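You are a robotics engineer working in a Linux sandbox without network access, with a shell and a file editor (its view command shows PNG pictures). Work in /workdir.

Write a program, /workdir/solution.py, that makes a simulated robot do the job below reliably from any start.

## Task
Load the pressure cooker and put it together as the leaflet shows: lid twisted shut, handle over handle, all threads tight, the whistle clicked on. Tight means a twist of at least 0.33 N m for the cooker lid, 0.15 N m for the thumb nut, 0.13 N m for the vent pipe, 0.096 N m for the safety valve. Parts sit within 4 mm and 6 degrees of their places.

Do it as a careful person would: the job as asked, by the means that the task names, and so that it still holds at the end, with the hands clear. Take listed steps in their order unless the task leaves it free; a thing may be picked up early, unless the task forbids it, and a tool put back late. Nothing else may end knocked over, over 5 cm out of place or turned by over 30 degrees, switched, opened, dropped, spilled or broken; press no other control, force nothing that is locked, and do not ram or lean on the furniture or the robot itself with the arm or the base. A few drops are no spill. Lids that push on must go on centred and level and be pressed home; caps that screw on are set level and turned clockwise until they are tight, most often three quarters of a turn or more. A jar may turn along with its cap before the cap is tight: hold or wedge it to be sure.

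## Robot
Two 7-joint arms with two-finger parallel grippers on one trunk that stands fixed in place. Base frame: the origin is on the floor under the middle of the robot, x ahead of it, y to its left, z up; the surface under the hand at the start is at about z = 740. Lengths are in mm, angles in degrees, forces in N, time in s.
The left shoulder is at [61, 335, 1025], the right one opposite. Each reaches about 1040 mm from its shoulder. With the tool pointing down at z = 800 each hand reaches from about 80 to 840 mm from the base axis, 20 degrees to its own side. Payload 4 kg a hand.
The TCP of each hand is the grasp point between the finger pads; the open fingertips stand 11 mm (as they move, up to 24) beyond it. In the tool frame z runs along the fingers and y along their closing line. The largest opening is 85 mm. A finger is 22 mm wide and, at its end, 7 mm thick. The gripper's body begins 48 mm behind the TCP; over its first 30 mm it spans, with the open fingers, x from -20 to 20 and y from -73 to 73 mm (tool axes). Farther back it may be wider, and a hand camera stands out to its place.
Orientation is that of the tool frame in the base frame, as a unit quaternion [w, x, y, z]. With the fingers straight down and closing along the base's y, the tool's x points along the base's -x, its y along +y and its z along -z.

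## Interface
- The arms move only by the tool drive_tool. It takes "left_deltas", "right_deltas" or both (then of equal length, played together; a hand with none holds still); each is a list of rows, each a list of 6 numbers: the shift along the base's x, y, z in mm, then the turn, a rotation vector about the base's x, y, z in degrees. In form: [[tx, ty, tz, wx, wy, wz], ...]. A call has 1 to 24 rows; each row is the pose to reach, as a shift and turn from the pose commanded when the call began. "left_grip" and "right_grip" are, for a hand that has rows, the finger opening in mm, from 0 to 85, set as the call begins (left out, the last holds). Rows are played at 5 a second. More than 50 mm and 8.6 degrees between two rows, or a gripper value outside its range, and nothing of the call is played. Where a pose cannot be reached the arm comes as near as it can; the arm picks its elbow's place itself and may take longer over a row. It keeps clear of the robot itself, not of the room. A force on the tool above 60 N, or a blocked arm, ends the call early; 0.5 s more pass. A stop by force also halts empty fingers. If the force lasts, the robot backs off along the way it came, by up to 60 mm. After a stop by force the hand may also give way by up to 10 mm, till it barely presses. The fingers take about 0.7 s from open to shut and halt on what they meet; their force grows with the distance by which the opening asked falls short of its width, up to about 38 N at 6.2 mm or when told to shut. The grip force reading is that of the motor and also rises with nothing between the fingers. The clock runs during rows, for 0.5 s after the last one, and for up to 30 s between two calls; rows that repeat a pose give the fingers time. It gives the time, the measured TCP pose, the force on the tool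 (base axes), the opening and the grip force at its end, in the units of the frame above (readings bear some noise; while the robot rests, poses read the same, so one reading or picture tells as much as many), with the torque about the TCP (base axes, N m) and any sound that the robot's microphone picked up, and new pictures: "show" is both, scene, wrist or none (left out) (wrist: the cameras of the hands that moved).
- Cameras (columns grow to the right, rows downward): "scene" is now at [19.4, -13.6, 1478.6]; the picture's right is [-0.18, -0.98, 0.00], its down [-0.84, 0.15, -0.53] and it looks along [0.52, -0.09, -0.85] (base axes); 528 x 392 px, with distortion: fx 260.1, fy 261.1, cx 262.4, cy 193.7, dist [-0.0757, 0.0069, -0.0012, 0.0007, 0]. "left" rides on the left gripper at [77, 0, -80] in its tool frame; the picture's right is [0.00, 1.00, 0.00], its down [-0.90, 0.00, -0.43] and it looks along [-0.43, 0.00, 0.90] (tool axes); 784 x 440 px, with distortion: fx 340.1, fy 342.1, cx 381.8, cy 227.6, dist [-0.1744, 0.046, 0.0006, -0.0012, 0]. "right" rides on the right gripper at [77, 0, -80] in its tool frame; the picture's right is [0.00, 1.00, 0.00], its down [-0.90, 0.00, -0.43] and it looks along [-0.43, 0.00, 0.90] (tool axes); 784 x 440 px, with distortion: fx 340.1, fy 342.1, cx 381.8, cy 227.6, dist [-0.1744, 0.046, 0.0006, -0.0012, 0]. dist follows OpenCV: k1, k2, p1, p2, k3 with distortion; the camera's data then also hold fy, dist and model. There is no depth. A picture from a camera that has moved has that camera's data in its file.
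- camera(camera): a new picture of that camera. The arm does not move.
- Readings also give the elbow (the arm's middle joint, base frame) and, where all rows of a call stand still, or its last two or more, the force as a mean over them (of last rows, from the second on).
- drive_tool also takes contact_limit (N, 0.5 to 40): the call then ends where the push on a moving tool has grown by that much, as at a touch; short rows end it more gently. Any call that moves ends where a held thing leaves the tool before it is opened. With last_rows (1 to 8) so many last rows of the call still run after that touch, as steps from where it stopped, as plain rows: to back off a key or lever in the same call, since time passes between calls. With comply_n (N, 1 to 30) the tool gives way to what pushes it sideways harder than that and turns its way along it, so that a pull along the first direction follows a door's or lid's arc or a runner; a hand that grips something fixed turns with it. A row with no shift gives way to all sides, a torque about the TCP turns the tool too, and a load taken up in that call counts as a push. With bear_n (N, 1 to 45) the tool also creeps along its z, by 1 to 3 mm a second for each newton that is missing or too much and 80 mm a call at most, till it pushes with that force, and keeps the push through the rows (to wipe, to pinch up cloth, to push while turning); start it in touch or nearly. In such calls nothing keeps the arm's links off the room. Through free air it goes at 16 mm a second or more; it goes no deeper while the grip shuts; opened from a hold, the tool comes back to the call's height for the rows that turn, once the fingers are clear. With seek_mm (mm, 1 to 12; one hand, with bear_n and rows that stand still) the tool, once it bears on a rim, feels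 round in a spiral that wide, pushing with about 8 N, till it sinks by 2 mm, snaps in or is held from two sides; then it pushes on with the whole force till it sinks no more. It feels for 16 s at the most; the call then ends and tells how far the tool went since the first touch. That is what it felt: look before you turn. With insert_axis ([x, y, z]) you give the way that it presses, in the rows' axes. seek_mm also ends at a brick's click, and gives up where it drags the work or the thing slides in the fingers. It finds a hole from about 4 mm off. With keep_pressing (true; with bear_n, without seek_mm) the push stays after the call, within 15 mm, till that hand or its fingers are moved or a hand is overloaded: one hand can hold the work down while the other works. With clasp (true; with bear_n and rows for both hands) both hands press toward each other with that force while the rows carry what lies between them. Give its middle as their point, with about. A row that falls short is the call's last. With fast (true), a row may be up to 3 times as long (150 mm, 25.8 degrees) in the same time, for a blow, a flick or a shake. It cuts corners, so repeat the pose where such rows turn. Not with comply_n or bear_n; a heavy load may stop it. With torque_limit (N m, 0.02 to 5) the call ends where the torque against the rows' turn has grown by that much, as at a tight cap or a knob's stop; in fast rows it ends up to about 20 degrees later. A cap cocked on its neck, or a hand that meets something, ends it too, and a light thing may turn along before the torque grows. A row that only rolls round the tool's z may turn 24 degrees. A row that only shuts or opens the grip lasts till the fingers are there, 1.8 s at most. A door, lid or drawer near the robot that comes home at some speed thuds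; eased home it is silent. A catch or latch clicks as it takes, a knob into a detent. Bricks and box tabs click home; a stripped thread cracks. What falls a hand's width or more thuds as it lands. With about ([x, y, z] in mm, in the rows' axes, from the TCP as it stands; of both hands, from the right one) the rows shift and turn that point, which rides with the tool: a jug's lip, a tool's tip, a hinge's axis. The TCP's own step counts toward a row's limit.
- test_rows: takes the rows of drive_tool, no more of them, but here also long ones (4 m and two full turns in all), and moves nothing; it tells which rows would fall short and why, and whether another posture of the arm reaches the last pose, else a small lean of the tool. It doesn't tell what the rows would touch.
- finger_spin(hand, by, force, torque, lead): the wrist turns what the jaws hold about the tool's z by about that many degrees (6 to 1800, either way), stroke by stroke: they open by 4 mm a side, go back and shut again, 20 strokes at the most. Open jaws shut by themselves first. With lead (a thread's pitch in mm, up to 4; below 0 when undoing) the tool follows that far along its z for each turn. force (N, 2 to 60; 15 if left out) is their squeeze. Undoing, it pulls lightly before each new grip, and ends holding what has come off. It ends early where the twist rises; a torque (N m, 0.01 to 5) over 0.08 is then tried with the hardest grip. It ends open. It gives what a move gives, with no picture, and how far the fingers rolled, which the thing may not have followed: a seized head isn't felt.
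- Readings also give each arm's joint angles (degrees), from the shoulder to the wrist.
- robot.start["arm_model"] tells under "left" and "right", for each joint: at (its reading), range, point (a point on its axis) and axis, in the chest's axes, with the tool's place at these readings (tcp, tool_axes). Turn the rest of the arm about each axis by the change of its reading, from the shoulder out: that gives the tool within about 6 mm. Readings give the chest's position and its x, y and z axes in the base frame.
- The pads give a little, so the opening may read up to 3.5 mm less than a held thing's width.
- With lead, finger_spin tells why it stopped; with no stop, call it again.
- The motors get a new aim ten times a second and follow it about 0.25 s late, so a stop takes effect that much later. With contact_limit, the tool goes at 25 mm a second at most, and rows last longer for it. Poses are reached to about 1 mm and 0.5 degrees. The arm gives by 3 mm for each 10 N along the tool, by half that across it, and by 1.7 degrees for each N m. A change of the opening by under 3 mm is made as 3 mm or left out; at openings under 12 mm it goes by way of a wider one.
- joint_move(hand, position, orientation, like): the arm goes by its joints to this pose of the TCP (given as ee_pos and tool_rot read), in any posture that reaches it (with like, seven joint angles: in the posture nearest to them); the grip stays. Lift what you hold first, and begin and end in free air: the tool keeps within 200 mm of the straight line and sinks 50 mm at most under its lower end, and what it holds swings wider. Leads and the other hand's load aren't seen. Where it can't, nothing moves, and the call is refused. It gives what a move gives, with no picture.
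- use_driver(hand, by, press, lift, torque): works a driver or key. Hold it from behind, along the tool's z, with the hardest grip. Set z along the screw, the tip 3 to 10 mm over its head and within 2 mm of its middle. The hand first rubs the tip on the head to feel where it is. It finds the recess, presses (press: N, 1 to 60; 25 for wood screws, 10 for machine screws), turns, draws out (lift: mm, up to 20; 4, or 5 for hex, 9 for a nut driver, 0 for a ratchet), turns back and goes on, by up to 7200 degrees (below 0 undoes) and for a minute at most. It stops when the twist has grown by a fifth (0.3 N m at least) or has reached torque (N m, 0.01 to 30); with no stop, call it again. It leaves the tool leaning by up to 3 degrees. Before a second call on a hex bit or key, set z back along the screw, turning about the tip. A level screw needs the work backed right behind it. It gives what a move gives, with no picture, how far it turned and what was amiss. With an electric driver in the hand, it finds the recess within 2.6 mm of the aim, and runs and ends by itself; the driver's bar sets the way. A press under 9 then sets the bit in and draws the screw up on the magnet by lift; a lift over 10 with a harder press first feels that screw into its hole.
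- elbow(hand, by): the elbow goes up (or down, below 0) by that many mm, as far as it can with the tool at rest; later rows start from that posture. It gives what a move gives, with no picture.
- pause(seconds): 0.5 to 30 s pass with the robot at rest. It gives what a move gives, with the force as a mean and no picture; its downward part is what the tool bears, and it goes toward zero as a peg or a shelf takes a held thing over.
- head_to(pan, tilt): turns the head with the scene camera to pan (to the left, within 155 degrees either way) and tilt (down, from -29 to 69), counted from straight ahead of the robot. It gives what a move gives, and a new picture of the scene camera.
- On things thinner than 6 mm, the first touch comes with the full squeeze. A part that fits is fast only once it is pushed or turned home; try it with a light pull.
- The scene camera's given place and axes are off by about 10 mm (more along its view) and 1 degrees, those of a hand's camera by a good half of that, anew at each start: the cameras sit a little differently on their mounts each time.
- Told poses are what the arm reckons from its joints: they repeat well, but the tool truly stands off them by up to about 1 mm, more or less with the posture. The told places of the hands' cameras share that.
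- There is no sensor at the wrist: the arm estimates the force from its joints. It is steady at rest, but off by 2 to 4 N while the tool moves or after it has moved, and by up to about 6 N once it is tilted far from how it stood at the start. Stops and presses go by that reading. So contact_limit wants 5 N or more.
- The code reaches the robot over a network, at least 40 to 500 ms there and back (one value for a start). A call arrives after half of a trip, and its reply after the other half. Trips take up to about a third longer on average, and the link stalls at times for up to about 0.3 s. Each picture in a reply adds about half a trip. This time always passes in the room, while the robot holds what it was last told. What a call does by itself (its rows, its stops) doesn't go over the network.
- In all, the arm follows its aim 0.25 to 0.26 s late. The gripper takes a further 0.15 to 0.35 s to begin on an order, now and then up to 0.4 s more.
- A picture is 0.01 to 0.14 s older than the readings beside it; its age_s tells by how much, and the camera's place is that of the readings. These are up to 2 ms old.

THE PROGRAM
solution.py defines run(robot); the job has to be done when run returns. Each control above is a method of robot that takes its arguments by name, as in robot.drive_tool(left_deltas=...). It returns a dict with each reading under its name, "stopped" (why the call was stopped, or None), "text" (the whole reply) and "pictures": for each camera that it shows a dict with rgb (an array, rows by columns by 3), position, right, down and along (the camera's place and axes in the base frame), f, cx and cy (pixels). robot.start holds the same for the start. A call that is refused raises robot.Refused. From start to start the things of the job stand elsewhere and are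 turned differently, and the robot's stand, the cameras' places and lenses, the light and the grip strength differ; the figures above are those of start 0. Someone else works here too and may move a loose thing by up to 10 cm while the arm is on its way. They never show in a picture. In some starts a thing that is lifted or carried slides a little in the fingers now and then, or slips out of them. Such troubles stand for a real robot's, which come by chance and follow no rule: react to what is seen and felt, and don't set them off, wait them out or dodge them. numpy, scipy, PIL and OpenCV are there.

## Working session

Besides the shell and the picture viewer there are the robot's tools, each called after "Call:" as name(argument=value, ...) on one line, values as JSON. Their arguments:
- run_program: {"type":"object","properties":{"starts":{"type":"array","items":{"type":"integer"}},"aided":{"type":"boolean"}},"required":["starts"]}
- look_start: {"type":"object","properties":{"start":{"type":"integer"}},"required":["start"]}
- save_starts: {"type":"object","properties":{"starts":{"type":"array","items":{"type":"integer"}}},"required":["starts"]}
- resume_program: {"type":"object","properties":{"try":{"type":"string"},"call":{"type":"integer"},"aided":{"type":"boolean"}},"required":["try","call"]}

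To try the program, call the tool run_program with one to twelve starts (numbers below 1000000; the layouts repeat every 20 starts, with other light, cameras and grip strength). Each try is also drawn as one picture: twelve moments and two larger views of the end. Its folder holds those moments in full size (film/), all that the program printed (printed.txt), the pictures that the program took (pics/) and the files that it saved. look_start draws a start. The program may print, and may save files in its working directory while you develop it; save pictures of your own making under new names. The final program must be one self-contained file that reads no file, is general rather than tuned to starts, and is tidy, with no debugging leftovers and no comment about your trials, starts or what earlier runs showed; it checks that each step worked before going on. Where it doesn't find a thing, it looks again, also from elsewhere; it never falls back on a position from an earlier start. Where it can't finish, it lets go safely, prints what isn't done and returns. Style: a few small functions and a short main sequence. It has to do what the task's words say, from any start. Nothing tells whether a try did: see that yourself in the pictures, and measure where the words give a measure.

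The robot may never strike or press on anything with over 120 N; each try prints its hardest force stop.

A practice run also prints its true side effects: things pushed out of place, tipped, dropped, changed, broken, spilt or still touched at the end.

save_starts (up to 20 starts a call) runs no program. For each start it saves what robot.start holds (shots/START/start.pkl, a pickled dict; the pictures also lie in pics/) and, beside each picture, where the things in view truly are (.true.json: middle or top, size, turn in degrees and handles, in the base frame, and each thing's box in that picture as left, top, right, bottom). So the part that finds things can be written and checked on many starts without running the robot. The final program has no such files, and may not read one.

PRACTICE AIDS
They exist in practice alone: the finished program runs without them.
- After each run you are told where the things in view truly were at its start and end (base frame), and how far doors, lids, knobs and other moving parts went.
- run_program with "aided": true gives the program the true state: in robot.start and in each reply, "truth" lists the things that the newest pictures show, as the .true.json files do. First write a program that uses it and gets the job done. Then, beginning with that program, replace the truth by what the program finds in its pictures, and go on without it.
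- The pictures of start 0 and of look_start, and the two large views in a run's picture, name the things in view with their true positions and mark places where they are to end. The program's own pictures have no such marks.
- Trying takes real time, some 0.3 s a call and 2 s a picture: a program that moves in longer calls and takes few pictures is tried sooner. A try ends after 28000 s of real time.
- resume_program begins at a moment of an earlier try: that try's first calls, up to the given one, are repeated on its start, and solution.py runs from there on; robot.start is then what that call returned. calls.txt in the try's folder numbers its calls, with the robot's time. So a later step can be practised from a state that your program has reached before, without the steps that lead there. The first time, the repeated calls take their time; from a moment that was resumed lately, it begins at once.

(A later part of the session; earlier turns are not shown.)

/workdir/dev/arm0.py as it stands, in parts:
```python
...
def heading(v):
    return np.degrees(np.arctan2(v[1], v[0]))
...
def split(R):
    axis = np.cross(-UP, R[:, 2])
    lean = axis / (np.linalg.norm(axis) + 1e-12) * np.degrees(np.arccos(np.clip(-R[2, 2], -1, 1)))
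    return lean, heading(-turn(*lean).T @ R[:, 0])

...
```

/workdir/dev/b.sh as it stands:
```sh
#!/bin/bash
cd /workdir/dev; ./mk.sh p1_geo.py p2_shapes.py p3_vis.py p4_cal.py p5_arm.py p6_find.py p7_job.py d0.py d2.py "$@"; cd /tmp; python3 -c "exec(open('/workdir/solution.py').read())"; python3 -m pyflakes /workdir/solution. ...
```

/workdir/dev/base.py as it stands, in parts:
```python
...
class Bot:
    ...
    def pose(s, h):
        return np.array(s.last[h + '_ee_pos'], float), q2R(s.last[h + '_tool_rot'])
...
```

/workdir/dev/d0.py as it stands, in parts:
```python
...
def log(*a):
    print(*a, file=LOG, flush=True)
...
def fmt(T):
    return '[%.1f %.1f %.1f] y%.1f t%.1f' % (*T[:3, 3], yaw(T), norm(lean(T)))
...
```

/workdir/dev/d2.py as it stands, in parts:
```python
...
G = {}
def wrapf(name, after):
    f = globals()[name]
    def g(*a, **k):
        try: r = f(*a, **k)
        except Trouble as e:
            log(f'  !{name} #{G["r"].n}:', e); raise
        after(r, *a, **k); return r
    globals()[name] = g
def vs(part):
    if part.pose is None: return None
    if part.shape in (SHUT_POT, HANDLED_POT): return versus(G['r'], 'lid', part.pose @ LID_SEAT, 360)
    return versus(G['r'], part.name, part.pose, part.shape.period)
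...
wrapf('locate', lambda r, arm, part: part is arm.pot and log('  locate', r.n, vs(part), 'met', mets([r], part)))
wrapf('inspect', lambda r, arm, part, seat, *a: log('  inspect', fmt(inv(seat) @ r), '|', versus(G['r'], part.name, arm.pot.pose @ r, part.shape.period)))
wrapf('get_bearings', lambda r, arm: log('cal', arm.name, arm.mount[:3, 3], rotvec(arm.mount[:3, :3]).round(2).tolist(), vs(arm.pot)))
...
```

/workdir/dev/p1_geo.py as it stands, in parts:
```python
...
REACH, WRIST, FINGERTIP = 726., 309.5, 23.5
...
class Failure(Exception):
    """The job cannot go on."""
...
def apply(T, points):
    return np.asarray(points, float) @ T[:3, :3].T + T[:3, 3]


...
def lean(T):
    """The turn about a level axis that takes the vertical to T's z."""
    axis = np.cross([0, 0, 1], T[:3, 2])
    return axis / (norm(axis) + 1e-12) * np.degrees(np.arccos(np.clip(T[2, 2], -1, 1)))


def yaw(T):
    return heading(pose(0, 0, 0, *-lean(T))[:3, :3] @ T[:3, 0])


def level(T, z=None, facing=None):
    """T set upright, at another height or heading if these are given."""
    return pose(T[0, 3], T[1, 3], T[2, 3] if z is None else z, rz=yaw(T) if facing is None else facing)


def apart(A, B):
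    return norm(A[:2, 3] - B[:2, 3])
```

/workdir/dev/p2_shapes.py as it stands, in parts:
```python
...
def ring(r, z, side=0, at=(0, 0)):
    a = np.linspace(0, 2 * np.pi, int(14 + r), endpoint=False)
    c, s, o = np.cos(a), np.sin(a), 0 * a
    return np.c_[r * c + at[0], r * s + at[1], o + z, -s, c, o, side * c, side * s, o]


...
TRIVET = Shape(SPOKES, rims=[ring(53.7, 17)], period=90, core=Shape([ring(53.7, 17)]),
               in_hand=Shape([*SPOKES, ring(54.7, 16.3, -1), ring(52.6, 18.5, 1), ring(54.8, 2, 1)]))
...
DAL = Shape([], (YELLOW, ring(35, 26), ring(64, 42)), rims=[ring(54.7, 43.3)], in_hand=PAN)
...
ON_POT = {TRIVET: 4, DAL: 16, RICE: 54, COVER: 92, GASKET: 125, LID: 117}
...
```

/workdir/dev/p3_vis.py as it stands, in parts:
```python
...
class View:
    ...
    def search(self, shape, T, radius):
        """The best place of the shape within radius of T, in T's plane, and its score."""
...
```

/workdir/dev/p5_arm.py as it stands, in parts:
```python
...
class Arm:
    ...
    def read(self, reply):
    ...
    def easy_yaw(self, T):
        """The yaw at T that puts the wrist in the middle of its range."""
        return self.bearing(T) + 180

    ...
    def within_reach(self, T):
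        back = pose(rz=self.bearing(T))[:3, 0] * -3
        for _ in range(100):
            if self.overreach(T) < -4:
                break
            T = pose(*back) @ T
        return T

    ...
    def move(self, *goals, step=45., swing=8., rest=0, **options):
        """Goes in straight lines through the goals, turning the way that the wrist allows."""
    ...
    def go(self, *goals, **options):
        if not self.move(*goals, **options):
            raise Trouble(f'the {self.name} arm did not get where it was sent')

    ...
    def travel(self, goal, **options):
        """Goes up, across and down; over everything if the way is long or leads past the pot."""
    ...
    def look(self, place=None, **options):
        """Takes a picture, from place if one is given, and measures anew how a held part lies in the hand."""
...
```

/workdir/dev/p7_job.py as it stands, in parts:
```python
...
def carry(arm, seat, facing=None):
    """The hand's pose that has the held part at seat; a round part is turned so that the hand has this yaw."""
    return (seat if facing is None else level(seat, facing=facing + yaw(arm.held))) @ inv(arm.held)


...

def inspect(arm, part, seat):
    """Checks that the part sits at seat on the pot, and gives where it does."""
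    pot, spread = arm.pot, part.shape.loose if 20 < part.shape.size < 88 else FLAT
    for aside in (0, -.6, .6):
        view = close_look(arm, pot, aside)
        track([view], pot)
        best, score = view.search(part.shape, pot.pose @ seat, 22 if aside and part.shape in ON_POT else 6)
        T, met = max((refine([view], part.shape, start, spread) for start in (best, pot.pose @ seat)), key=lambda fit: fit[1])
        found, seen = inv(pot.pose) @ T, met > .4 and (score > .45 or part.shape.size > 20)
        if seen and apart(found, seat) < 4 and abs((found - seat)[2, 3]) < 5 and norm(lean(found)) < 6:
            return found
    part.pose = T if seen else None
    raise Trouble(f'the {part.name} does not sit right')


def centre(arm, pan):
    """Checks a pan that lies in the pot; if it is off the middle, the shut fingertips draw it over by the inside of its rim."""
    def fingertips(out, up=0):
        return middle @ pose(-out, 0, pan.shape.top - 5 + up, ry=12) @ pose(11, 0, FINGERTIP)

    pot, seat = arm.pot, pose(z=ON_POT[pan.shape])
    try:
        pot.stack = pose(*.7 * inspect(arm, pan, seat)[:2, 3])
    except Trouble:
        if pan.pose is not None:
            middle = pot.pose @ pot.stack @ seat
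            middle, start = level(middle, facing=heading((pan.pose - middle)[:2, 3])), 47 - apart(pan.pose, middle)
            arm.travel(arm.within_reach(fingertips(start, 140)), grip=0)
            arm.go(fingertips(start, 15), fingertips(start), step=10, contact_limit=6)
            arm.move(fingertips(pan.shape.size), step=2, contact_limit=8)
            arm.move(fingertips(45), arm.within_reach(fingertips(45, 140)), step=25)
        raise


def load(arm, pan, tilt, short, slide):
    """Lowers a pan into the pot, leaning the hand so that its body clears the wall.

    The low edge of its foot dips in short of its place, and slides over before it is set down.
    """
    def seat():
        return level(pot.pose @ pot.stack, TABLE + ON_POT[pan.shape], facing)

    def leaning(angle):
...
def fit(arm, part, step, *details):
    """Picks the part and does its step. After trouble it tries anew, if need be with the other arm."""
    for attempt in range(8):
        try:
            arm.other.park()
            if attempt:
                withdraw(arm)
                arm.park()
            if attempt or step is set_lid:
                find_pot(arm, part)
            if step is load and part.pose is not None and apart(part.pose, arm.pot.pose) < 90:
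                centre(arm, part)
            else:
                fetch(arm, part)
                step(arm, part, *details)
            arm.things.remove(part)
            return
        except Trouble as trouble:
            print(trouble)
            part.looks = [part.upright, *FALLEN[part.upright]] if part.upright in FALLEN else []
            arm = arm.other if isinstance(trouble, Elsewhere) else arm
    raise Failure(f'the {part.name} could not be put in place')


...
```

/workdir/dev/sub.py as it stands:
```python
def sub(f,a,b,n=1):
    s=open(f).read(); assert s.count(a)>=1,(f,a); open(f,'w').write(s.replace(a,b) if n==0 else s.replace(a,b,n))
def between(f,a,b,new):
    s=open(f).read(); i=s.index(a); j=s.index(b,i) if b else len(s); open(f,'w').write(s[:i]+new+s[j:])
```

Call:
run_program(starts=[340,352,354,351], aided=true)

```text
start 340: the program ran to its end; ended at 344 s after 209 calls; force stops 0; side effects: none; picture: runs/063_start340/film.png
truly, at the start (base frame, mm): pressure cooker middle [465.0, -88.0, 805.0], turned -88.0 degrees; ring trivet middle [353.0, -303.0, 752.0], turned -91.0 degrees; dal pan middle [512.0, -334.0, 765.0], turned -91.0 degrees; rice pan middle [355.0, -461.0, 765.0], turned -91.0 degrees; pan cover middle [354.0, 150.0, 757.0], turned -86.0 degrees; gasket middle [512.0, -334.0, 755.0], turned -91.0 degrees; lid handle middle [618.0, 110.0, 757.0], turned 104.0 degrees; fibre washer middle [309.0, 351.0, 753.0], turned -86.0 degrees; fibre washer middle [312.0, 299.0, 753.0], turned -86.0 degrees; cooker lid middle [499.0, 274.0, 770.0], turned -176.0 degrees; thumb nut middle [362.0, 351.0, 750.0], turned -86.0 degrees; thumb nut middle [365.0, 299.0, 750.0], turned -86.0 degrees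; vent pipe middle [559.0, -494.0, 760.0], turned -91.0 degrees; safety valve middle [331.0, 246.0, 752.0], turned -86.0 degrees; whistle weight middle [484.0, -492.0, 761.0], turned -91.0 degrees; cooker pans tray middle [447.0, -386.0, 746.0], turned -91.0 degrees
truly, at the end (base frame, mm): pressure cooker middle [465.0, -88.0, 805.0], turned -88.0 degrees; rice pan middle [414.0, -92.0, 818.0], turned -42.0 degrees; pan cover middle [412.0, -91.0, 847.0], turned -113.0 degrees; gasket middle [512.0, -334.0, 755.0], turned -91.0 degrees; lid handle middle [618.0, 110.0, 757.0], turned 104.0 degrees; fibre washer middle [309.0, 351.0, 753.0], turned -86.0 degrees; fibre washer middle [312.0, 299.0, 753.0], turned -86.0 degrees; cooker lid middle [499.0, 274.0, 770.0], turned -176.0 degrees; thumb nut middle [362.0, 351.0, 750.0], turned -86.0 degrees; thumb nut middle [365.0, 299.0, 750.0], turned -86.0 degrees; vent pipe middle [559.0, -494.0, 760.0], turned -91.0 degrees; safety valve middle [331.0, 246.0, 752.0], turned -86.0 degrees; whistle weight middle [484.0, -492.0, 761.0], turned -91.0 degrees; cooker pans tray middle [447.0, -386.0, 746.0], turned -91.0 degrees; cooker lid tray middle [441.0, 238.0, 746.0], turned -86.0 degrees
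the trivet does not sit right
the rice pan does not sit right
the cover does not sit right
Stopped, as practice ends here. Not done: lid, washer, washer, thumb nut, thumb nut, safety valve, handle, gasket, whistle, vent pipe

start 352: the program ran to its end; ended at 483 s after 262 calls; force stops 0; side effects: none; picture: runs/063_start352/film.png
truly, at the start (base frame, mm): pressure cooker middle [663.0, 21.0, 805.0], turned -72.0 degrees; ring trivet middle [539.0, -206.0, 752.0], turned -89.0 degrees; dal pan middle [699.0, -229.0, 765.0], turned -89.0 degrees; rice pan middle [548.0, -363.0, 765.0], turned -89.0 degrees; pan cover middle [551.0, 266.0, 757.0], turned -92.0 degrees; gasket middle [699.0, -229.0, 755.0], turned -89.0 degrees; lid handle middle [726.0, 219.0, 758.0], turned -83.0 degrees; fibre washer middle [526.0, 469.0, 753.0], turned -92.0 degrees; fibre washer middle [524.0, 417.0, 753.0], turned -92.0 degrees; cooker lid middle [708.0, 375.0, 770.0], turned 178.0 degrees; thumb nut middle [579.0, 465.0, 750.0], turned -92.0 degrees; thumb nut middle [577.0, 413.0, 750.0], turned -92.0 degrees; vent pipe middle [753.0, -386.0, 760.0], turned -89.0 degrees; safety valve middle [587.0, 351.0, 752.0], turned 22.0 degrees; whistle weight middle [679.0, -388.0, 761.0], turned -89.0 degrees; cooker lid tray middle [647.0, 345.0, 746.0], turned -92.0 degrees
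truly, at the end (base frame, mm): pressure cooker middle [612.0, 46.0, 805.0], turned -71.0 degrees; ring trivet middle [556.0, 33.0, 756.0], turned -10.0 degrees; dal pan middle [699.0, -229.0, 765.0], turned -89.0 degrees; rice pan middle [548.0, -363.0, 765.0], turned -89.0 degrees; pan cover middle [551.0, 266.0, 757.0], turned -92.0 degrees; gasket middle [699.0, -229.0, 755.0], turned -89.0 degrees; lid handle middle [726.0, 219.0, 758.0], turned -83.0 degrees; fibre washer middle [526.0, 469.0, 753.0], turned -92.0 degrees; fibre washer middle [524.0, 417.0, 753.0], turned -92.0 degrees; cooker lid middle [708.0, 375.0, 770.0], turned 178.0 degrees; thumb nut middle [579.0, 465.0, 750.0], turned -92.0 degrees; thumb nut middle [577.0, 413.0, 750.0], turned -92.0 degrees; vent pipe middle [753.0, -386.0, 760.0], turned -89.0 degrees; safety valve middle [587.0, 351.0, 752.0], turned 22.0 degrees; whistle weight middle [679.0, -388.0, 761.0], turned -89.0 degrees; cooker lid tray middle [647.0, 345.0, 746.0], turned -92.0 degrees
the right arm did not get where it was sent
the trivet is not to be seen
the trivet is not to be seen
the trivet is not to be seen
the trivet is not to be seen
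the trivet is not to be seen
the trivet is not to be seen
the trivet is not to be seen
Stopped, as the trivet could not be put in place. Not done: cover, lid, washer, washer, thumb nut, thumb nut, safety valve, handle, dal pan, gasket, rice pan, trivet, whistle, vent pipe

start 354: the program ran to its end; ended at 503 s after 290 calls; force stops 0; side effects: none; picture: runs/063_start354/film.png
truly, at the start (base frame, mm): pressure cooker middle [667.0, 90.0, 805.0], turned -101.0 degrees; ring trivet middle [539.0, -120.0, 752.0], turned -91.0 degrees; dal pan middle [698.0, -149.0, 765.0], turned -91.0 degrees; rice pan middle [542.0, -278.0, 765.0], turned -91.0 degrees; pan cover middle [544.0, 322.0, 757.0], turned -91.0 degrees; gasket middle [698.0, -149.0, 755.0], turned -91.0 degrees; lid handle middle [696.0, 281.0, 758.0], turned -91.0 degrees; fibre washer middle [516.0, 525.0, 753.0], turned -91.0 degrees; fibre washer middle [515.0, 473.0, 753.0], turned -91.0 degrees; cooker lid middle [699.0, 433.0, 770.0], turned 179.0 degrees; thumb nut middle [569.0, 521.0, 750.0], turned -91.0 degrees; thumb nut middle [568.0, 469.0, 750.0], turned -91.0 degrees; vent pipe middle [747.0, -308.0, 760.0], turned -91.0 degrees; safety valve middle [526.0, 403.0, 752.0], turned 73.0 degrees; whistle weight middle [672.0, -307.0, 761.0], turned -91.0 degrees; cooker lid tray middle [638.0, 402.0, 746.0], turned -91.0 degrees
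truly, at the end (base frame, mm): pressure cooker middle [594.0, 113.0, 805.0], turned -101.0 degrees; rice pan middle [545.0, 126.0, 820.0], turned -64.0 degrees; pan cover middle [544.0, 322.0, 757.0], turned -91.0 degrees; gasket middle [698.0, -149.0, 755.0], turned -91.0 degrees; lid handle middle [696.0, 281.0, 758.0], turned -91.0 degrees; fibre washer middle [516.0, 525.0, 753.0], turned -91.0 degrees; fibre washer middle [515.0, 473.0, 753.0], turned -91.0 degrees; cooker lid middle [699.0, 433.0, 770.0], turned 179.0 degrees; thumb nut middle [569.0, 521.0, 750.0], turned -91.0 degrees; thumb nut middle [568.0, 469.0, 750.0], turned -91.0 degrees; vent pipe middle [747.0, -308.0, 760.0], turned -91.0 degrees; safety valve middle [526.0, 403.0, 752.0], turned 73.0 degrees; whistle weight middle [672.0, -307.0, 761.0], turned -91.0 degrees; cooker lid tray middle [638.0, 402.0, 746.0], turned -91.0 degrees
the fingers met something at the pot
the trivet does not sit right
the dal pan does not sit right
the rice pan does not sit right
the rice pan does not sit right
the rice pan does not sit right
the rice pan does not sit right
the rice pan does not sit right
the rice pan does not sit right
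the rice pan does not sit right
the rice pan does not sit right
Stopped, as the rice pan could not be put in place. Not done: cover, lid, washer, washer, thumb nut, thumb nut, safety valve, handle, gasket, rice pan, whistle, vent pipe

start 351: the program ran to its end; ended at 466 s after 263 calls; force stops 0; side effects: none; picture: runs/063_start351/film.png
truly, at the start (base frame, mm): pressure cooker middle [588.0, -120.0, 805.0], turned -93.0 degrees; ring trivet middle [448.0, -358.0, 752.0], turned -87.0 degrees; dal pan middle [609.0, -378.0, 765.0], turned -87.0 degrees; rice pan middle [461.0, -516.0, 765.0], turned -87.0 degrees; pan cover middle [453.0, 165.0, 757.0], turned -88.0 degrees; gasket middle [609.0, -378.0, 755.0], turned -87.0 degrees; lid handle middle [671.0, 105.0, 758.0], turned -92.0 degrees; fibre washer middle [415.0, 367.0, 753.0], turned -88.0 degrees; fibre washer middle [417.0, 315.0, 753.0], turned -88.0 degrees; cooker lid middle [603.0, 284.0, 770.0], turned -178.0 degrees; thumb nut middle [468.0, 366.0, 750.0], turned -88.0 degrees; thumb nut middle [470.0, 314.0, 750.0], turned -88.0 degrees; vent pipe middle [667.0, -534.0, 760.0], turned -87.0 degrees; safety valve middle [466.0, 255.0, 752.0], turned 135.0 degrees; whistle weight middle [592.0, -537.0, 761.0], turned -87.0 degrees; cooker pans tray middle [548.0, -434.0, 746.0], turned -87.0 degrees
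truly, at the end (base frame, mm): pressure cooker middle [526.0, -73.0, 805.0], turned -93.0 degrees; ring trivet middle [465.0, -57.0, 757.0], turned -10.0 degrees; dal pan middle [609.0, -378.0, 765.0], turned -87.0 degrees; rice pan middle [461.0, -516.0, 765.0], turned -87.0 degrees; pan cover middle [453.0, 165.0, 757.0], turned -88.0 degrees; gasket middle [609.0, -378.0, 755.0], turned -87.0 degrees; lid handle middle [671.0, 105.0, 758.0], turned -92.0 degrees; fibre washer middle [415.0, 367.0, 753.0], turned -88.0 degrees; fibre washer middle [417.0, 315.0, 753.0], turned -88.0 degrees; cooker lid middle [603.0, 284.0, 770.0], turned -178.0 degrees; thumb nut middle [468.0, 366.0, 750.0], turned -88.0 degrees; thumb nut middle [470.0, 314.0, 750.0], turned -88.0 degrees; vent pipe middle [667.0, -534.0, 760.0], turned -87.0 degrees; safety valve middle [466.0, 255.0, 752.0], turned 135.0 degrees; whistle weight middle [592.0, -537.0, 761.0], turned -87.0 degrees; cooker pans tray middle [548.0, -434.0, 746.0], turned -87.0 degrees
the right arm did not get where it was sent
the trivet is not to be seen
the trivet is not to be seen
the trivet is not to be seen
the trivet is not to be seen
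the trivet is not to be seen
the trivet is not to be seen
the trivet is not to be seen
Stopped, as the trivet could not be put in place. Not done: cover, lid, washer, washer, thumb nut, thumb nut, safety valve, handle, dal pan, gasket, rice pan, trivet, whistle, vent pipe
```

```bash
cd /workdir/runs; for s in 340 354 352 351; do echo "--- $s"; sed -n '/== trivet/,$p' 063_start$s/dev.txt | grep -v "track\|held\|measure\|locate\|spot" | cut -c 1-170 | head -$([ $s = 354 ] && echo 34 || ([ $s = 340 ] && echo 28 || echo 7)); done
```

```text
--- 340
== trivet #38 t79
inject drop 8.223244813599958 27.243588654707196
  #50 drive_tool: heard: thud
inject 8.223244813599958 27.243588654707196
  lower #62 False [420.7 -88.1 759.7] y80.2 t21.7 [ 2.   1.3 -0.2]
  !inspect #71: the trivet does not sit right
  centre: was [9.3 8.7 9. ] [420.2 -81.7 749.0] y-5.1 t3.8 err [0.2 0.3 1. ] -0.1 tt4
  inspect [-0.8 -0.9 0.8] y-8.2 t0.3 | [410.3 -90.8 744.9] y-6.5 t0.3 err [-0.7  0.2  0.9] -1.5
== dal pan #83 t158
inject 5.498647635226835 58.75912382866593
  lower #103 False [415.2 -87.3 767.3] y35.4 t13.4 [0.8 1.2 2.7]
  inspect [1.7 1.3 -0.2] y-0.0 t0.6 | [412.5 -88.6 755.8] y1.7 t0.6 err [-0.5  0.4 -0.2]
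== rice pan #111 t200
inject 6.72157011940371 328.13133057951023
  lower #132 True [418.1 -92.0 797.1] y50.9 t0.9 [1.8 0.7 0.7]
  !inspect #141: the rice pan does not sit right
  centre: was [ 7.3 -1.7 56.7] [418.2 -91.3 796.8] y1.5 t4.9 err [ 1.2  0.7 -0.2] tt6
  inspect [2.5 -0.7 1.6] y-0.0 t5.2 | [413.2 -90.0 795.6] y1.5 t5.2 err [ 1.2 -0.  -1.4] tt6
== cover #152 t266
  lower #171 True [411.9 -91.1 838.2] y-20.6 t0.3 [-3.7  1.3  0.3]
  !inspect #179: the cover does not sit right
  lower #201 True [412.7 -90.9 836.8] y-6.6 t0.1 [-1.2  2.4 -0.7]
  inspect [2.3 -1.7 3.4] y0.0 t4.9 | [413.6 -91.5 835.4] y1.9 t4.9 err [ 1.6 -0.5  0.9] tt5
clock 344.0
--- 354
== trivet #66 t109
inject drop 8.948769005650778 249.76298637583662
inject 8.948769005650778 249.76298637583662
  lower #90 False [537.4 115.7 759.4] y89.1 t21.9 [-1.6 -0.7  0.7]
  !inspect #99: the trivet does not sit right
  centre: was [-5.4 -3.   6.6] [534.3 121.9 746.6] y0.8 t1.7 err [ 0.3 -2.1 -0.4] -0.2 tt3
  inspect [0.7 0.9 -0.2] y12.1 t0.8 | [540.5 125.5 743.8] y-0.0 t0.8 err [ 0.5 -1.5 -0.2] -0.0
== dal pan #111 t178
inject 7.76853005651542 13.583662936419977
  lower #132 False [549.1 125.4 769.0] y28.8 t13.9 [-1.9  1.3  3.5]
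  !inspect #144: the dal pan does not sit right
  centre: was [ 4.2  1.3 17.8] [545.9 122.8 757.9] y-11.2 t3.7 err [ 1.9 -1.2 -1.1] tt5
  inspect [1.6 1.7 1.4] y0.0 t3.1 | [543.1 123.4 757.4] y-11.2 t3.1 err [ 1.1 -0.6 -1.6] tt4
== rice pan #154 t244
inject 6.146412118679917 62.747373609128225
  lower #175 True [546.9 127.4 799.9] y28.5 t1.1 [-0.2 -0.8  3.1]
  !inspect #184: the rice pan does not sit right
  centre: was [ 7.2  4.7 57.5] [548.7 126.3 797.6] y-11.2 t11.3 err [ 3.7  0.3 -1.4] tt13
  !inspect #198: the rice pan does not sit right
  centre: was [ 7.6  4.7 57.3] [549.2 126.6 797.4] y-11.2 t11.7 err [ 4.2  0.6 -1.6] tt13
  !inspect #212: the rice pan does not sit right
  centre: was [ 7.5  4.8 57.1] [549.0 126.3 797.2] y-11.2 t11.5 err [ 4.   0.3 -1.8] tt13
  !inspect #226: the rice pan does not sit right
  centre: was [ 7.3  4.7 57.5] [548.6 126.4 797.5] y-11.2 t11.4 err [ 3.6  0.4 -1.5] tt13
  !inspect #240: the rice pan does not sit right
  centre: was [ 7.1  5.1 57.9] [549.3 126.5 797.9] y179.9 t11.4 err [ 4.3  0.5 -1.1] tt13
  !inspect #254: the rice pan does not sit right
  centre: was [ 7.2  4.5 56.9] [548.5 126.4 797.0] y-11.2 t11.2 err [ 3.5  0.4 -2. ] tt13
  !inspect #268: the rice pan does not sit right
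  centre: was [ 7.3  4.9 57.8] [549.4 126.3 797.9] y175.3 t11.4 err [ 4.4  0.3 -1.1] tt13
  !inspect #282: the rice pan does not sit right
  centre: was [ 7.2  5.  57.6] [548.3 126.6 797.7] y-11.2 t11.5 err [ 3.3  0.6 -1.3] tt13
clock 503.4
--- 352
== trivet #52 t98
inject drop 4.122174916645715 120.44466671771752
  #62 drive_tool: heard: thud
inject 4.122174916645715 120.44466671771752
  !pick #97: the trivet is not to be seen
  !pick #124: the trivet is not to be seen
  !pick #150: the trivet is not to be seen
--- 351
== trivet #51 t94
inject drop 7.8678533082701865 130.96128533985288
  #63 drive_tool: heard: thud
inject 7.8678533082701865 130.96128533985288
  !pick #98: the trivet is not to be seen
  !pick #125: the trivet is not to be seen
  !pick #151: the trivet is not to be seen
```

```bash
cd /workdir/dev; cat > s2.py <<'EOF'
import re, glob, numpy as np, collections
D = collections.defaultdict(list)
for f in sorted(glob.glob('/workdir/runs/0[4-6]*_start*/dev.txt')):
    run = f.split('/')[-2]
    if int(run[:3]) in (47, 48, 63) or int(run[:3]) < 43: continue
    for blk in re.split(r'^(?===)', open(f).read(), flags=re.M)[1:]:
        name = blk.split(' #')[0][3:]
        for m in re.finditer(r'  inspect \[([^\]]*)\] y\S+ t(\S+) \|(.*)', blk):
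            p = np.array(m.group(1).split(), float); tt = re.search(r'tt(\d+)', m.group(3))
            D[name].append((np.hypot(*p[:2]), abs(p[2]), float(m.group(2)), int(tt.group(1)) if tt else 0, run))
for k, v in D.items():
    a = np.array([r[:4] for r in v]); print(k, len(a), 'xy', np.sort(a[:, 0])[-4:].round(1), 'z', np.sort(a[:, 1])[-4:], 'tilt', np.sort(a[:, 2])[-5:], [(r[4], r[2], r[3]) for r in v if r[3] > 1])
EOF
python3 s2.py
```

```text
trivet 80 xy [1.6 1.7 1.8 2.3] z [2.2 2.7 3.7 4.8] tilt [2.5 3.  3.2 3.2 3.2] []
dal pan 80 xy [3.  3.2 3.3 3.9] z [1.2 1.3 1.8 2. ] tilt [1.4 3.6 3.7 4.1 4.4] [('043_start159', 3.6, 4), ('044_start162', 4.4, 5), ('044_start164', 3.7, 4), ('045_start162', 4.1, 5)]
rice pan 80 xy [3.2 3.3 3.4 3.8] z [2.  2.2 2.4 2.6] tilt [3.4 3.8 4.8 5.  5. ] [('043_start159', 5.0, 5), ('044_start162', 5.0, 5), ('044_start164', 3.8, 3), ('045_start162', 4.8, 4), ('049_start204', 2.8, 3), ('049_start210', 3.4, 3)]
cover 47 xy [2.6 2.7 2.8 3.3] z [2.5 2.6 2.7 3.3] tilt [1.1 1.2 1.4 2.  3.6] [('043_start159', 3.6, 5), ('049_start204', 2.0, 2)]
gasket 47 xy [0.7 0.8 0.8 2.2] z [2.1 2.4 2.4 3.5] tilt [2.5 2.6 2.8 3.2 3.3] [('049_start219', 2.1, 2)]
handle 47 xy [0.9 0.9 0.9 1. ] z [0. 0. 0. 0.] tilt [0. 0. 0. 0. 0.] [('049_start200', 0.0, 180)]
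washer 88 xy [0.8 0.9 0.9 1.1] z [0. 0. 0. 0.] tilt [0. 0. 0. 0. 0.] [('043_start142', 0.0, 180)]
whistle 43 xy [1.9 1.9 2.  2.1] z [0. 0. 0. 0.] tilt [0. 0. 0. 0. 0.] []
```

```bash
cd /workdir/dev; cat > z13.py <<'EOF'
from sub import sub, between
between('p7_job.py', 'def centre(arm, pan):', 'def load(arm, pan', '''def draw_over(arm, trivet):
    """Draws the trivet to the middle of the pot, with the shut fingertips on the inside of its ring."""
    def fingertips(out, up=0):
        return middle @ pose(-out, 0, 16 + up, ry=12) @ pose(11, 0, FINGERTIP)

    middle = level(arm.pot.pose, facing=heading((trivet.pose - arm.pot.pose)[:2, 3]))
    start = 45 - apart(trivet.pose, middle)
    arm.travel(arm.within_reach(fingertips(start, 140)), grip=0)
    arm.go(fingertips(start, 15), fingertips(start), step=10, contact_limit=6)
    arm.move(fingertips(52.5), step=2, contact_limit=8)
    arm.move(fingertips(45), arm.within_reach(fingertips(45, 140)), step=25)


def take_out(arm, pan):
    """Lifts a pan out of the pot again, leaning in at the side that has more room."""
    facing = arm.easy_yaw(pan.pose)
    side = np.sign((inv(level(pan.pose, facing=facing)) @ arm.pot.pose)[1, 3])
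    rim = apply(pan.pose @ pose(rz=facing - yaw(pan.pose)), [0, side * 53.5, 42])
    grip = pose(*rim, rz=facing) @ pose(rx=side * (24 if pan.shape is DAL else 8)) @ pose(z=11)
    arm.travel(level(pan.pose, 900, facing) @ pose(0, side * 53.5), grip=18)
    arm.go(pose(z=25) @ grip, grip, step=8, swing=3, contact_limit=8)
    arm.grip(0)
    arm.part, arm.held, pan.pose = pan, pose(0, -side * 53.5, -54), pan.home
    arm.go(pose(z=25) @ grip, carry(arm, level(arm.pot.pose, 890), facing), step=10, swing=3)
    arm.look()


def check_load(arm, pan):
    """Checks a pan that lies in the pot; one that does not sit right is drawn over or taken out for another try."""
    try:
        arm.pot.stack = pose(*.7 * inspect(arm, pan, pose(z=ON_POT[pan.shape]), slant=4)[:2, 3])
    except Trouble:
        if pan.pose is not None:
            (draw_over if pan.shape is TRIVET else take_out)(arm, pan)
        raise


''')
sub('p7_job.py', "    centre(arm, pan)\n", "    check_load(arm, pan)\n")
sub('p7_job.py', "centre(arm, part)\n", "check_load(arm, part)\n")
sub('p7_job.py', "def inspect(arm, part, seat):", "def inspect(arm, part, seat, slant=6):")
sub('p7_job.py', "norm(lean(found)) < 6:", "norm(lean(found)) < slant:")
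sub('d2.py', "wrapf('inspect', lambda r, arm, part, seat, *a:", "wrapf('inspect', lambda r, arm, part, seat, *a, **k:")
EOF
PYTHONPATH=. python3 z13.py; cat > prac_off.py <<'EOF'

_fit2, _load, _check = fit, load, check_load
RNG = {}
def load(arm, pan, *a):
    rng = RNG.setdefault('r', np.random.default_rng(int(np.asarray(arm.robot.start['pictures']['scene']['rgb']).sum())))
    if pan.name in RNG: return _load(arm, pan, *a)
    RNG[pan.name] = 1
    ang, d = rng.uniform(0, 2 * np.pi), rng.uniform(5, 10)
    if pan.shape is TRIVET:
        facing = arm.easy_yaw(arm.pot.pose); d = rng.uniform(3, 16)
        log('inject drop', d, np.degrees(ang))
        arm.travel(carry(arm, pose(d * np.cos(ang), d * np.sin(ang)) @ level(arm.pot.pose, 875), facing))
        arm.grip(20); arm.part = pan; arm.grip(0)
    log('inject', d, np.degrees(ang))
    RNG['stack'] = arm.pot.stack
    arm.pot.stack = pose(d * np.cos(ang), d * np.sin(ang)) @ arm.pot.stack
    try: _load(arm, pan, *a)
    finally:
        if 'stack' in RNG: arm.pot.stack = RNG.pop('stack')
def check_load(arm, pan):
    if 'stack' in RNG: arm.pot.stack = RNG.pop('stack')
    _check(arm, pan)
for _n in ('draw_over', 'take_out'):
    def _w(arm, pan, f=globals()[_n], n=_n):
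        log('  %s #%d' % (n, G['r'].n), (pan.pose - arm.pot.pose)[:3, 3], vs(pan)); f(arm, pan); log('  done', arm.width, arm.held is not None and fmt(arm.held))
    globals()[_n] = _w
def fit(arm, part, *a):
    if part.name == 'gasket': raise Failure('practice ends here')
    _fit2(arm, part, *a)
EOF
./b.sh prac_off.py
```

```text
(no output)
```

Call:
run_program(starts=[340,352,354,351], aided=true)

```text
start 340: the program ran to its end; ended at 409 s after 240 calls; force stops 0; side effects: none; picture: runs/064_start340/film.png
truly, at the start (base frame, mm): pressure cooker middle [465.0, -88.0, 805.0], turned -88.0 degrees; ring trivet middle [353.0, -303.0, 752.0], turned -91.0 degrees; dal pan middle [512.0, -334.0, 765.0], turned -91.0 degrees; rice pan middle [355.0, -461.0, 765.0], turned -91.0 degrees; pan cover middle [354.0, 150.0, 757.0], turned -86.0 degrees; gasket middle [512.0, -334.0, 755.0], turned -91.0 degrees; lid handle middle [618.0, 110.0, 757.0], turned 104.0 degrees; fibre washer middle [309.0, 351.0, 753.0], turned -86.0 degrees; fibre washer middle [312.0, 299.0, 753.0], turned -86.0 degrees; cooker lid middle [499.0, 274.0, 770.0], turned -176.0 degrees; thumb nut middle [362.0, 351.0, 750.0], turned -86.0 degrees; thumb nut middle [365.0, 299.0, 750.0], turned -86.0 degrees; vent pipe middle [559.0, -494.0, 760.0], turned -91.0 degrees; safety valve middle [331.0, 246.0, 752.0], turned -86.0 degrees; whistle weight middle [484.0, -492.0, 761.0], turned -91.0 degrees; cooker pans tray middle [447.0, -386.0, 746.0], turned -91.0 degrees
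truly, at the end (base frame, mm): pressure cooker middle [462.0, -86.0, 805.0], turned -89.0 degrees; rice pan middle [411.0, -87.0, 818.0], turned -43.0 degrees; pan cover middle [354.0, 150.0, 757.0], turned -86.0 degrees; gasket middle [512.0, -334.0, 755.0], turned -91.0 degrees; lid handle middle [618.0, 110.0, 757.0], turned 104.0 degrees; fibre washer middle [309.0, 351.0, 753.0], turned -86.0 degrees; fibre washer middle [312.0, 299.0, 753.0], turned -86.0 degrees; cooker lid middle [499.0, 274.0, 770.0], turned -176.0 degrees; thumb nut middle [362.0, 351.0, 750.0], turned -86.0 degrees; thumb nut middle [365.0, 299.0, 750.0], turned -86.0 degrees; vent pipe middle [559.0, -494.0, 760.0], turned -91.0 degrees; safety valve middle [331.0, 246.0, 752.0], turned -86.0 degrees; whistle weight middle [484.0, -492.0, 761.0], turned -91.0 degrees; cooker pans tray middle [447.0, -386.0, 746.0], turned -91.0 degrees; cooker lid tray middle [441.0, 238.0, 746.0], turned -86.0 degrees
the trivet slipped from the fingers
the trivet does not sit right
the right arm did not get where it was sent
the right arm did not get where it was sent
the right arm did not get where it was sent
the right arm did not get where it was sent
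the right arm did not get where it was sent
the right arm did not get where it was sent
the right arm did not get where it was sent
the right arm did not get where it was sent
Stopped, as the rice pan could not be put in place. Not done: cover, lid, washer, washer, thumb nut, thumb nut, safety valve, handle, gasket, rice pan, whistle, vent pipe

start 352: the program ran to its end; ended at 516 s after 301 calls; force stops 0; side effects: none; picture: runs/064_start352/film.png
truly, at the start (base frame, mm): pressure cooker middle [663.0, 21.0, 805.0], turned -72.0 degrees; ring trivet middle [539.0, -206.0, 752.0], turned -89.0 degrees; dal pan middle [699.0, -229.0, 765.0], turned -89.0 degrees; rice pan middle [548.0, -363.0, 765.0], turned -89.0 degrees; pan cover middle [551.0, 266.0, 757.0], turned -92.0 degrees; gasket middle [699.0, -229.0, 755.0], turned -89.0 degrees; lid handle middle [726.0, 219.0, 758.0], turned -83.0 degrees; fibre washer middle [526.0, 469.0, 753.0], turned -92.0 degrees; fibre washer middle [524.0, 417.0, 753.0], turned -92.0 degrees; cooker lid middle [708.0, 375.0, 770.0], turned 178.0 degrees; thumb nut middle [579.0, 465.0, 750.0], turned -92.0 degrees; thumb nut middle [577.0, 413.0, 750.0], turned -92.0 degrees; vent pipe middle [753.0, -386.0, 760.0], turned -89.0 degrees; safety valve middle [587.0, 351.0, 752.0], turned 22.0 degrees; whistle weight middle [679.0, -388.0, 761.0], turned -89.0 degrees; cooker lid tray middle [647.0, 345.0, 746.0], turned -92.0 degrees
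truly, at the end (base frame, mm): pressure cooker middle [612.0, 45.0, 805.0], turned -72.0 degrees; ring trivet middle [561.0, 28.0, 752.0], turned -11.0 degrees; dal pan middle [559.0, 28.0, 777.0], turned -71.0 degrees; rice pan middle [560.0, 29.0, 815.0], turned 127.0 degrees; pan cover middle [559.0, 29.0, 845.0], turned -108.0 degrees; gasket middle [699.0, -229.0, 755.0], turned -89.0 degrees; lid handle middle [726.0, 219.0, 758.0], turned -83.0 degrees; fibre washer middle [526.0, 469.0, 753.0], turned -92.0 degrees; fibre washer middle [524.0, 417.0, 753.0], turned -92.0 degrees; cooker lid middle [708.0, 375.0, 770.0], turned 178.0 degrees; thumb nut middle [579.0, 465.0, 750.0], turned -92.0 degrees; thumb nut middle [577.0, 413.0, 750.0], turned -92.0 degrees; vent pipe middle [753.0, -386.0, 760.0], turned -89.0 degrees; safety valve middle [587.0, 351.0, 752.0], turned 22.0 degrees; whistle weight middle [679.0, -388.0, 761.0], turned -89.0 degrees; cooker lid tray middle [647.0, 345.0, 746.0], turned -92.0 degrees
the trivet slipped from the fingers
the trivet does not sit right
the right arm did not get where it was sent
the right arm did not get where it was sent
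the right arm did not get where it was sent
the right arm did not get where it was sent
the right arm did not get where it was sent
the right arm did not get where it was sent
the rice pan does not sit right
Stopped, as practice ends here. Not done: lid, washer, washer, thumb nut, thumb nut, safety valve, handle, gasket, whistle, vent pipe

start 354: the program ran to its end; ended at 301 s after 205 calls; force stops 0; side effects: none; picture: runs/064_start354/film.png
truly, at the start (base frame, mm): pressure cooker middle [667.0, 90.0, 805.0], turned -101.0 degrees; ring trivet middle [539.0, -120.0, 752.0], turned -91.0 degrees; dal pan middle [698.0, -149.0, 765.0], turned -91.0 degrees; rice pan middle [542.0, -278.0, 765.0], turned -91.0 degrees; pan cover middle [544.0, 322.0, 757.0], turned -91.0 degrees; gasket middle [698.0, -149.0, 755.0], turned -91.0 degrees; lid handle middle [696.0, 281.0, 758.0], turned -91.0 degrees; fibre washer middle [516.0, 525.0, 753.0], turned -91.0 degrees; fibre washer middle [515.0, 473.0, 753.0], turned -91.0 degrees; cooker lid middle [699.0, 433.0, 770.0], turned 179.0 degrees; thumb nut middle [569.0, 521.0, 750.0], turned -91.0 degrees; thumb nut middle [568.0, 469.0, 750.0], turned -91.0 degrees; vent pipe middle [747.0, -308.0, 760.0], turned -91.0 degrees; safety valve middle [526.0, 403.0, 752.0], turned 73.0 degrees; whistle weight middle [672.0, -307.0, 761.0], turned -91.0 degrees; cooker lid tray middle [638.0, 402.0, 746.0], turned -91.0 degrees
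truly, at the end (base frame, mm): pressure cooker middle [613.0, 94.0, 805.0], turned -100.0 degrees; dal pan middle [556.0, 100.0, 783.0], turned -59.0 degrees; rice pan middle [542.0, -278.0, 765.0], turned -91.0 degrees; pan cover middle [544.0, 322.0, 757.0], turned -91.0 degrees; gasket middle [698.0, -149.0, 755.0], turned -91.0 degrees; lid handle middle [696.0, 281.0, 758.0], turned -91.0 degrees; fibre washer middle [516.0, 525.0, 753.0], turned -91.0 degrees; fibre washer middle [515.0, 473.0, 753.0], turned -91.0 degrees; cooker lid middle [699.0, 433.0, 770.0], turned 179.0 degrees; thumb nut middle [569.0, 521.0, 750.0], turned -91.0 degrees; thumb nut middle [568.0, 469.0, 750.0], turned -91.0 degrees; vent pipe middle [747.0, -308.0, 760.0], turned -91.0 degrees; safety valve middle [526.0, 403.0, 752.0], turned 73.0 degrees; whistle weight middle [672.0, -307.0, 761.0], turned -91.0 degrees; cooker lid tray middle [638.0, 402.0, 746.0], turned -91.0 degrees
the trivet slipped from the fingers
the right arm did not get where it was sent
the right arm did not get where it was sent
the right arm did not get where it was sent
the right arm did not get where it was sent
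the right arm did not get where it was sent
the right arm did not get where it was sent
the right arm did not get where it was sent
the right arm did not get where it was sent
Stopped, as the dal pan could not be put in place. Not done: cover, lid, washer, washer, thumb nut, thumb nut, safety valve, handle, dal pan, gasket, rice pan, whistle, vent pipe

start 351: the program ran to its end; ended at 363 s after 221 calls; force stops 0; side effects: none; picture: runs/064_start351/film.png
truly, at the start (base frame, mm): pressure cooker middle [588.0, -120.0, 805.0], turned -93.0 degrees; ring trivet middle [448.0, -358.0, 752.0], turned -87.0 degrees; dal pan middle [609.0, -378.0, 765.0], turned -87.0 degrees; rice pan middle [461.0, -516.0, 765.0], turned -87.0 degrees; pan cover middle [453.0, 165.0, 757.0], turned -88.0 degrees; gasket middle [609.0, -378.0, 755.0], turned -87.0 degrees; lid handle middle [671.0, 105.0, 758.0], turned -92.0 degrees; fibre washer middle [415.0, 367.0, 753.0], turned -88.0 degrees; fibre washer middle [417.0, 315.0, 753.0], turned -88.0 degrees; cooker lid middle [603.0, 284.0, 770.0], turned -178.0 degrees; thumb nut middle [468.0, 366.0, 750.0], turned -88.0 degrees; thumb nut middle [470.0, 314.0, 750.0], turned -88.0 degrees; vent pipe middle [667.0, -534.0, 760.0], turned -87.0 degrees; safety valve middle [466.0, 255.0, 752.0], turned 135.0 degrees; whistle weight middle [592.0, -537.0, 761.0], turned -87.0 degrees; cooker pans tray middle [548.0, -434.0, 746.0], turned -87.0 degrees
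truly, at the end (base frame, mm): pressure cooker middle [527.0, -72.0, 805.0], turned -93.0 degrees; ring trivet middle [472.0, -70.0, 752.0], turned -12.0 degrees; dal pan middle [469.0, -69.0, 780.0], turned -54.0 degrees; rice pan middle [471.0, -69.0, 818.0], turned 156.0 degrees; pan cover middle [473.0, -70.0, 847.0], turned -104.0 degrees; gasket middle [609.0, -378.0, 755.0], turned -87.0 degrees; lid handle middle [671.0, 105.0, 758.0], turned -92.0 degrees; fibre washer middle [415.0, 367.0, 753.0], turned -88.0 degrees; fibre washer middle [417.0, 315.0, 753.0], turned -88.0 degrees; cooker lid middle [603.0, 284.0, 770.0], turned -178.0 degrees; thumb nut middle [468.0, 366.0, 750.0], turned -88.0 degrees; thumb nut middle [470.0, 314.0, 750.0], turned -88.0 degrees; vent pipe middle [667.0, -534.0, 760.0], turned -87.0 degrees; safety valve middle [466.0, 255.0, 752.0], turned 135.0 degrees; whistle weight middle [592.0, -537.0, 761.0], turned -87.0 degrees; cooker pans tray middle [548.0, -434.0, 746.0], turned -87.0 degrees
the trivet slipped from the fingers
the trivet does not sit right
the rice pan does not sit right
Stopped, as practice ends here. Not done: lid, washer, washer, thumb nut, thumb nut, safety valve, handle, gasket, whistle, vent pipe
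```

```bash
cd /workdir/runs; for d in 064_*; do echo "--- $d"; sed -n '/== trivet/,$p' $d/dev.txt | grep -v "track\|held \[\|measure\|locate\|spot\|lower\|not to be seen" | cut -c 1-150 | head -32; done
```

```text
--- 064_start340
== trivet #38 t79
inject drop 8.223244813599958 27.243588654707196
  #50 drive_tool: heard: thud
  !inspect #63: the trivet does not sit right
  draw_over #63 [10.1 -1.3  8.3] [421.0 -91.4 748.3] y-2.9 t3.1 err [0.  0.6 0.3] 0.1 tt4
  done 0.0 [-0.0 53.5 -30.4] y-135.0 t0.0
  inspect [-1.1 -0.3 -0.7] y-4.4 t1.2 | [410.0 -90.5 743.3] y-2.6 t1.2 err [-1.  -0.5 -0.7] -0.6
== dal pan #75 t145
inject 5.623309544033543 58.75912382866593
  inspect [-0.6 1.6 -0.7] y-0.0 t1.0 | [410.2 -88.6 755.3] y1.8 t1.0 err [ 0.2  0.4 -0.7]
== rice pan #104 t188
inject 7.151962649254637 328.13133057951023
  !inspect #134: the rice pan does not sit right
  take_out #134 [ 4.8 -1.3 56.4] [415.8 -91.6 796.4] y1.7 t5.8 err [ 0.8 -0.6 -0.6] tt8
  !inspect #148: the rice pan does not sit right
  take_out #148 [ 5.1 -1.1 56.5] [415.7 -90.8 796.5] y1.6 t6.0 err [ 1.7  0.2 -0.5] tt7
  !inspect #162: the rice pan does not sit right
  take_out #162 [ 4.9 -1.  56.4] [414.9 -90.2 796.4] y1.5 t5.7 err [ 0.9 -0.2 -0.6] tt7
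  !inspect #176: the rice pan does not sit right
  take_out #176 [ 4.7 -1.  56.3] [414.4 -89.5 796.3] y1.4 t5.4 err [ 1.4  0.5 -0.7] tt7
  !inspect #190: the rice pan does not sit right
  take_out #190 [ 4.8 -1.1 56.3] [414.2 -89.3 796.3] y1.2 t5.6 err [ 1.2 -0.3 -0.7] tt7
  !inspect #204: the rice pan does not sit right
  take_out #204 [ 4.7 -1.  56.2] [413.8 -88.9 796.2] y1.1 t5.4 err [ 1.8  0.1 -0.8] tt7
  !inspect #218: the rice pan does not sit right
  take_out #218 [ 4.8 -1.  56.5] [413.1 -88.5 796.5] y0.9 t5.6 err [ 1.1 -0.5 -0.5] tt7
  !inspect #232: the rice pan does not sit right
  take_out #232 [ 4.7 -1.  56.3] [412.5 -87.9 796.3] y0.7 t5.5 err [ 1.5  0.1 -0.7] tt7
clock 408.9
--- 064_start351
== trivet #52 t94
inject drop 7.8678533082701865 130.96128533985288
  #64 drive_tool: heard: thud
  !inspect #77: the trivet does not sit right
  draw_over #77 [-8.4  8.6  6.9] [464.9 -62.2 746.9] y-11.9 t3.0 err [-1.1 -1.2 -1.1] 0.1 tt4
  done 0.0 [0.0 53.5 -30.6] y-135.0 t0.0
  inspect [1.0 -0.4 0.9] y-9.0 t0.7 | [474.2 -70.9 744.9] y-11.6 t0.7 err [-0.8 -0.9  0.9] 0.4
== dal pan #89 t165
inject 5.792535485944539 173.44036787825917
  inspect [-3.3 0.2 1.7] y0.0 t3.3 | [469.6 -70.3 757.8] y-2.6 t3.3 err [-1.4 -0.3 -1.2] tt5
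== rice pan #118 t206
inject 8.276970312137209 333.64381942723867
  !inspect #148: the rice pan does not sit right
  take_out #148 [ 4.3 -2.  56.7] [477.6 -72.6 796.7] y-2.5 t0.0 err [-0.4 -0.6 -2.3] tt1
  done 4.4 [1.5 53.4 -52.0] y-0.0 t2.6
  inspect [-3.2 0.6 0.7] y0.0 t3.5 | [469.8 -69.7 794.8] y-2.6 t3.4 err [-1.2 -0.7 -2.2] tt5
== cover #194 t326
  inspect [-1.2 -0.2 2.3] y0.0 t4.0 | [472.1 -69.8 834.4] y-2.7 t4.0 err [-0.9  0.2 -0.1] tt4
clock 363.1
--- 064_start352
== trivet #52 t100
inject drop 4.122174916645715 120.44466671771752
  #64 drive_tool: heard: thud
  !inspect #77: the trivet does not sit right
  draw_over #77 [-4.3  6.3  6.7] [556.0 34.2 746.7] y-8.5 t1.3 err [ 0.  -0.8 -1.3] 0.5 tt4
  done 0.0 [-0.0 53.5 -30.0] y-135.0 t0.0
  inspect [-0.2 -0.9 -1.0] y-27.0 t2.5 | [560.3 27.3 743.0] y-9.2 t2.5 err [-1.7  0.3 -1. ] -0.2
== dal pan #89 t174
inject 5.4098564375310705 352.8302969568779
  inspect [-0.7 1.3 -0.7] y-0.0 t0.5 | [559.2 29.1 755.3] y17.7 t0.5 err [-0.8  0.1 -0.7]
== rice pan #118 t218
inject 8.595839331163898 267.72512694463086
  !inspect #148: the rice pan does not sit right
  take_out #148 [ 1.5 -6.8 55.9] [561.9 21.1 795.9] y17.7 t5.2 err [ 0.9 -1.9 -1.1] tt8
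  !inspect #162: the rice pan does not sit right
  take_out #162 [ 1.5 -6.7 56.1] [562.0 21.6 796.0] y17.7 t5.1 err [ 1.  -1.4 -1. ] tt8
  !inspect #176: the rice pan does not sit right
  take_out #176 [ 1.4 -6.8 56.1] [561.8 20.9 796.1] y17.7 t5.3 err [ 0.8 -2.1 -0.9] tt8
  !inspect #190: the rice pan does not sit right
  take_out #190 [ 1.4 -6.8 55.9] [561.9 21.3 795.9] y17.7 t5.2 err [ 0.9 -1.7 -1.1] tt8
  !inspect #204: the rice pan does not sit right
  take_out #204 [ 1.5 -7.1 56. ] [562.1 21.0 795.9] y17.7 t5.6 err [ 1.1 -2.  -1.1] tt8
  !inspect #218: the rice pan does not sit right
  take_out #218 [ 1.5 -7.  55.9] [562.0 21.0 795.8] y17.7 t5.5 err [ 1.  -2.  -1.2] tt8
  !inspect #232: the rice pan does not sit right
  take_out #232 [ 1.5 -6.6 56.1] [562.0 21.5 796.0] y17.7 t5.0 err [ 1.  -1.5 -1. ] tt8
  done 4.3 [3.8 52.5 -58.4] y0.0 t5.6
  inspect [-1.2 0.6 -1.4] y-0.0 t0.3 | [558.9 28.4 792.5] y17.6 t0.3 err [-1.1 -0.6 -1.5]
== cover #274 t475
  inspect [-1.1 0.7 1.6] y0.0 t0.7 | [558.5 28.5 833.5] y17.7 t0.7 err [-0.5 -0.5  1.5]
clock 515.8
--- 064_start354
== trivet #52 t90
inject drop 8.948769005650778 249.76298637583662
  inspect [-0.5 -0.0 -0.1] y-0.6 t1.9 | [561.5 103.7 743.9] y-179.6 t1.9 err [ 4.5  4.7 -4.1] 6.4 tt4
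== dal pan #73 t126
inject 8.460662570644276 13.583662936419977
  !inspect #106: the dal pan does not sit right
  take_out #106 [-5.4 -3.7 19.8] [555.8 99.9 759.8] y177.0 t3.5 err [-0.2 -2.1 -2.2] tt4
  !inspect #119: the dal pan does not sit right
  take_out #119 [-5.1 -3.3 20.6] [555.9 100.6 760.6] y-10.9 t2.6 err [-0.1 -1.4 -1.4] tt4
  !inspect #132: the dal pan does not sit right
  take_out #132 [-5.2 -3.2 20.9] [555.6 100.4 761.0] y-10.9 t3.0 err [-0.4 -1.6 -1. ] tt4
  !inspect #145: the dal pan does not sit right
  take_out #145 [-5.5 -3.7 20. ] [555.7 99.6 760.0] y175.7 t3.5 err [-0.3 -1.4 -2. ] tt4
  !inspect #158: the dal pan does not sit right
  take_out #158 [-5.  -3.6 20.3] [555.8 99.2 760.4] y-10.2 t2.7 err [-0.2 -1.8 -1.6] tt4
  !inspect #171: the dal pan does not sit right
  take_out #171 [-5.1 -3.9 19.5] [556.2 99.1 759.6] y-178.5 t3.2 err [ 0.2 -1.9 -2.4] tt4
  !inspect #184: the dal pan does not sit right
  take_out #184 [-5.3 -3.4 20.4] [555.4 99.3 760.4] y-9.9 t3.1 err [-0.6 -0.7 -1.6] tt4
  !inspect #198: the dal pan does not sit right
  take_out #198 [-5.2 -3.4 20.6] [555.3 98.5 760.6] y-9.8 t2.9 err [-0.7 -1.5 -1.4] tt4
clock 300.8
```

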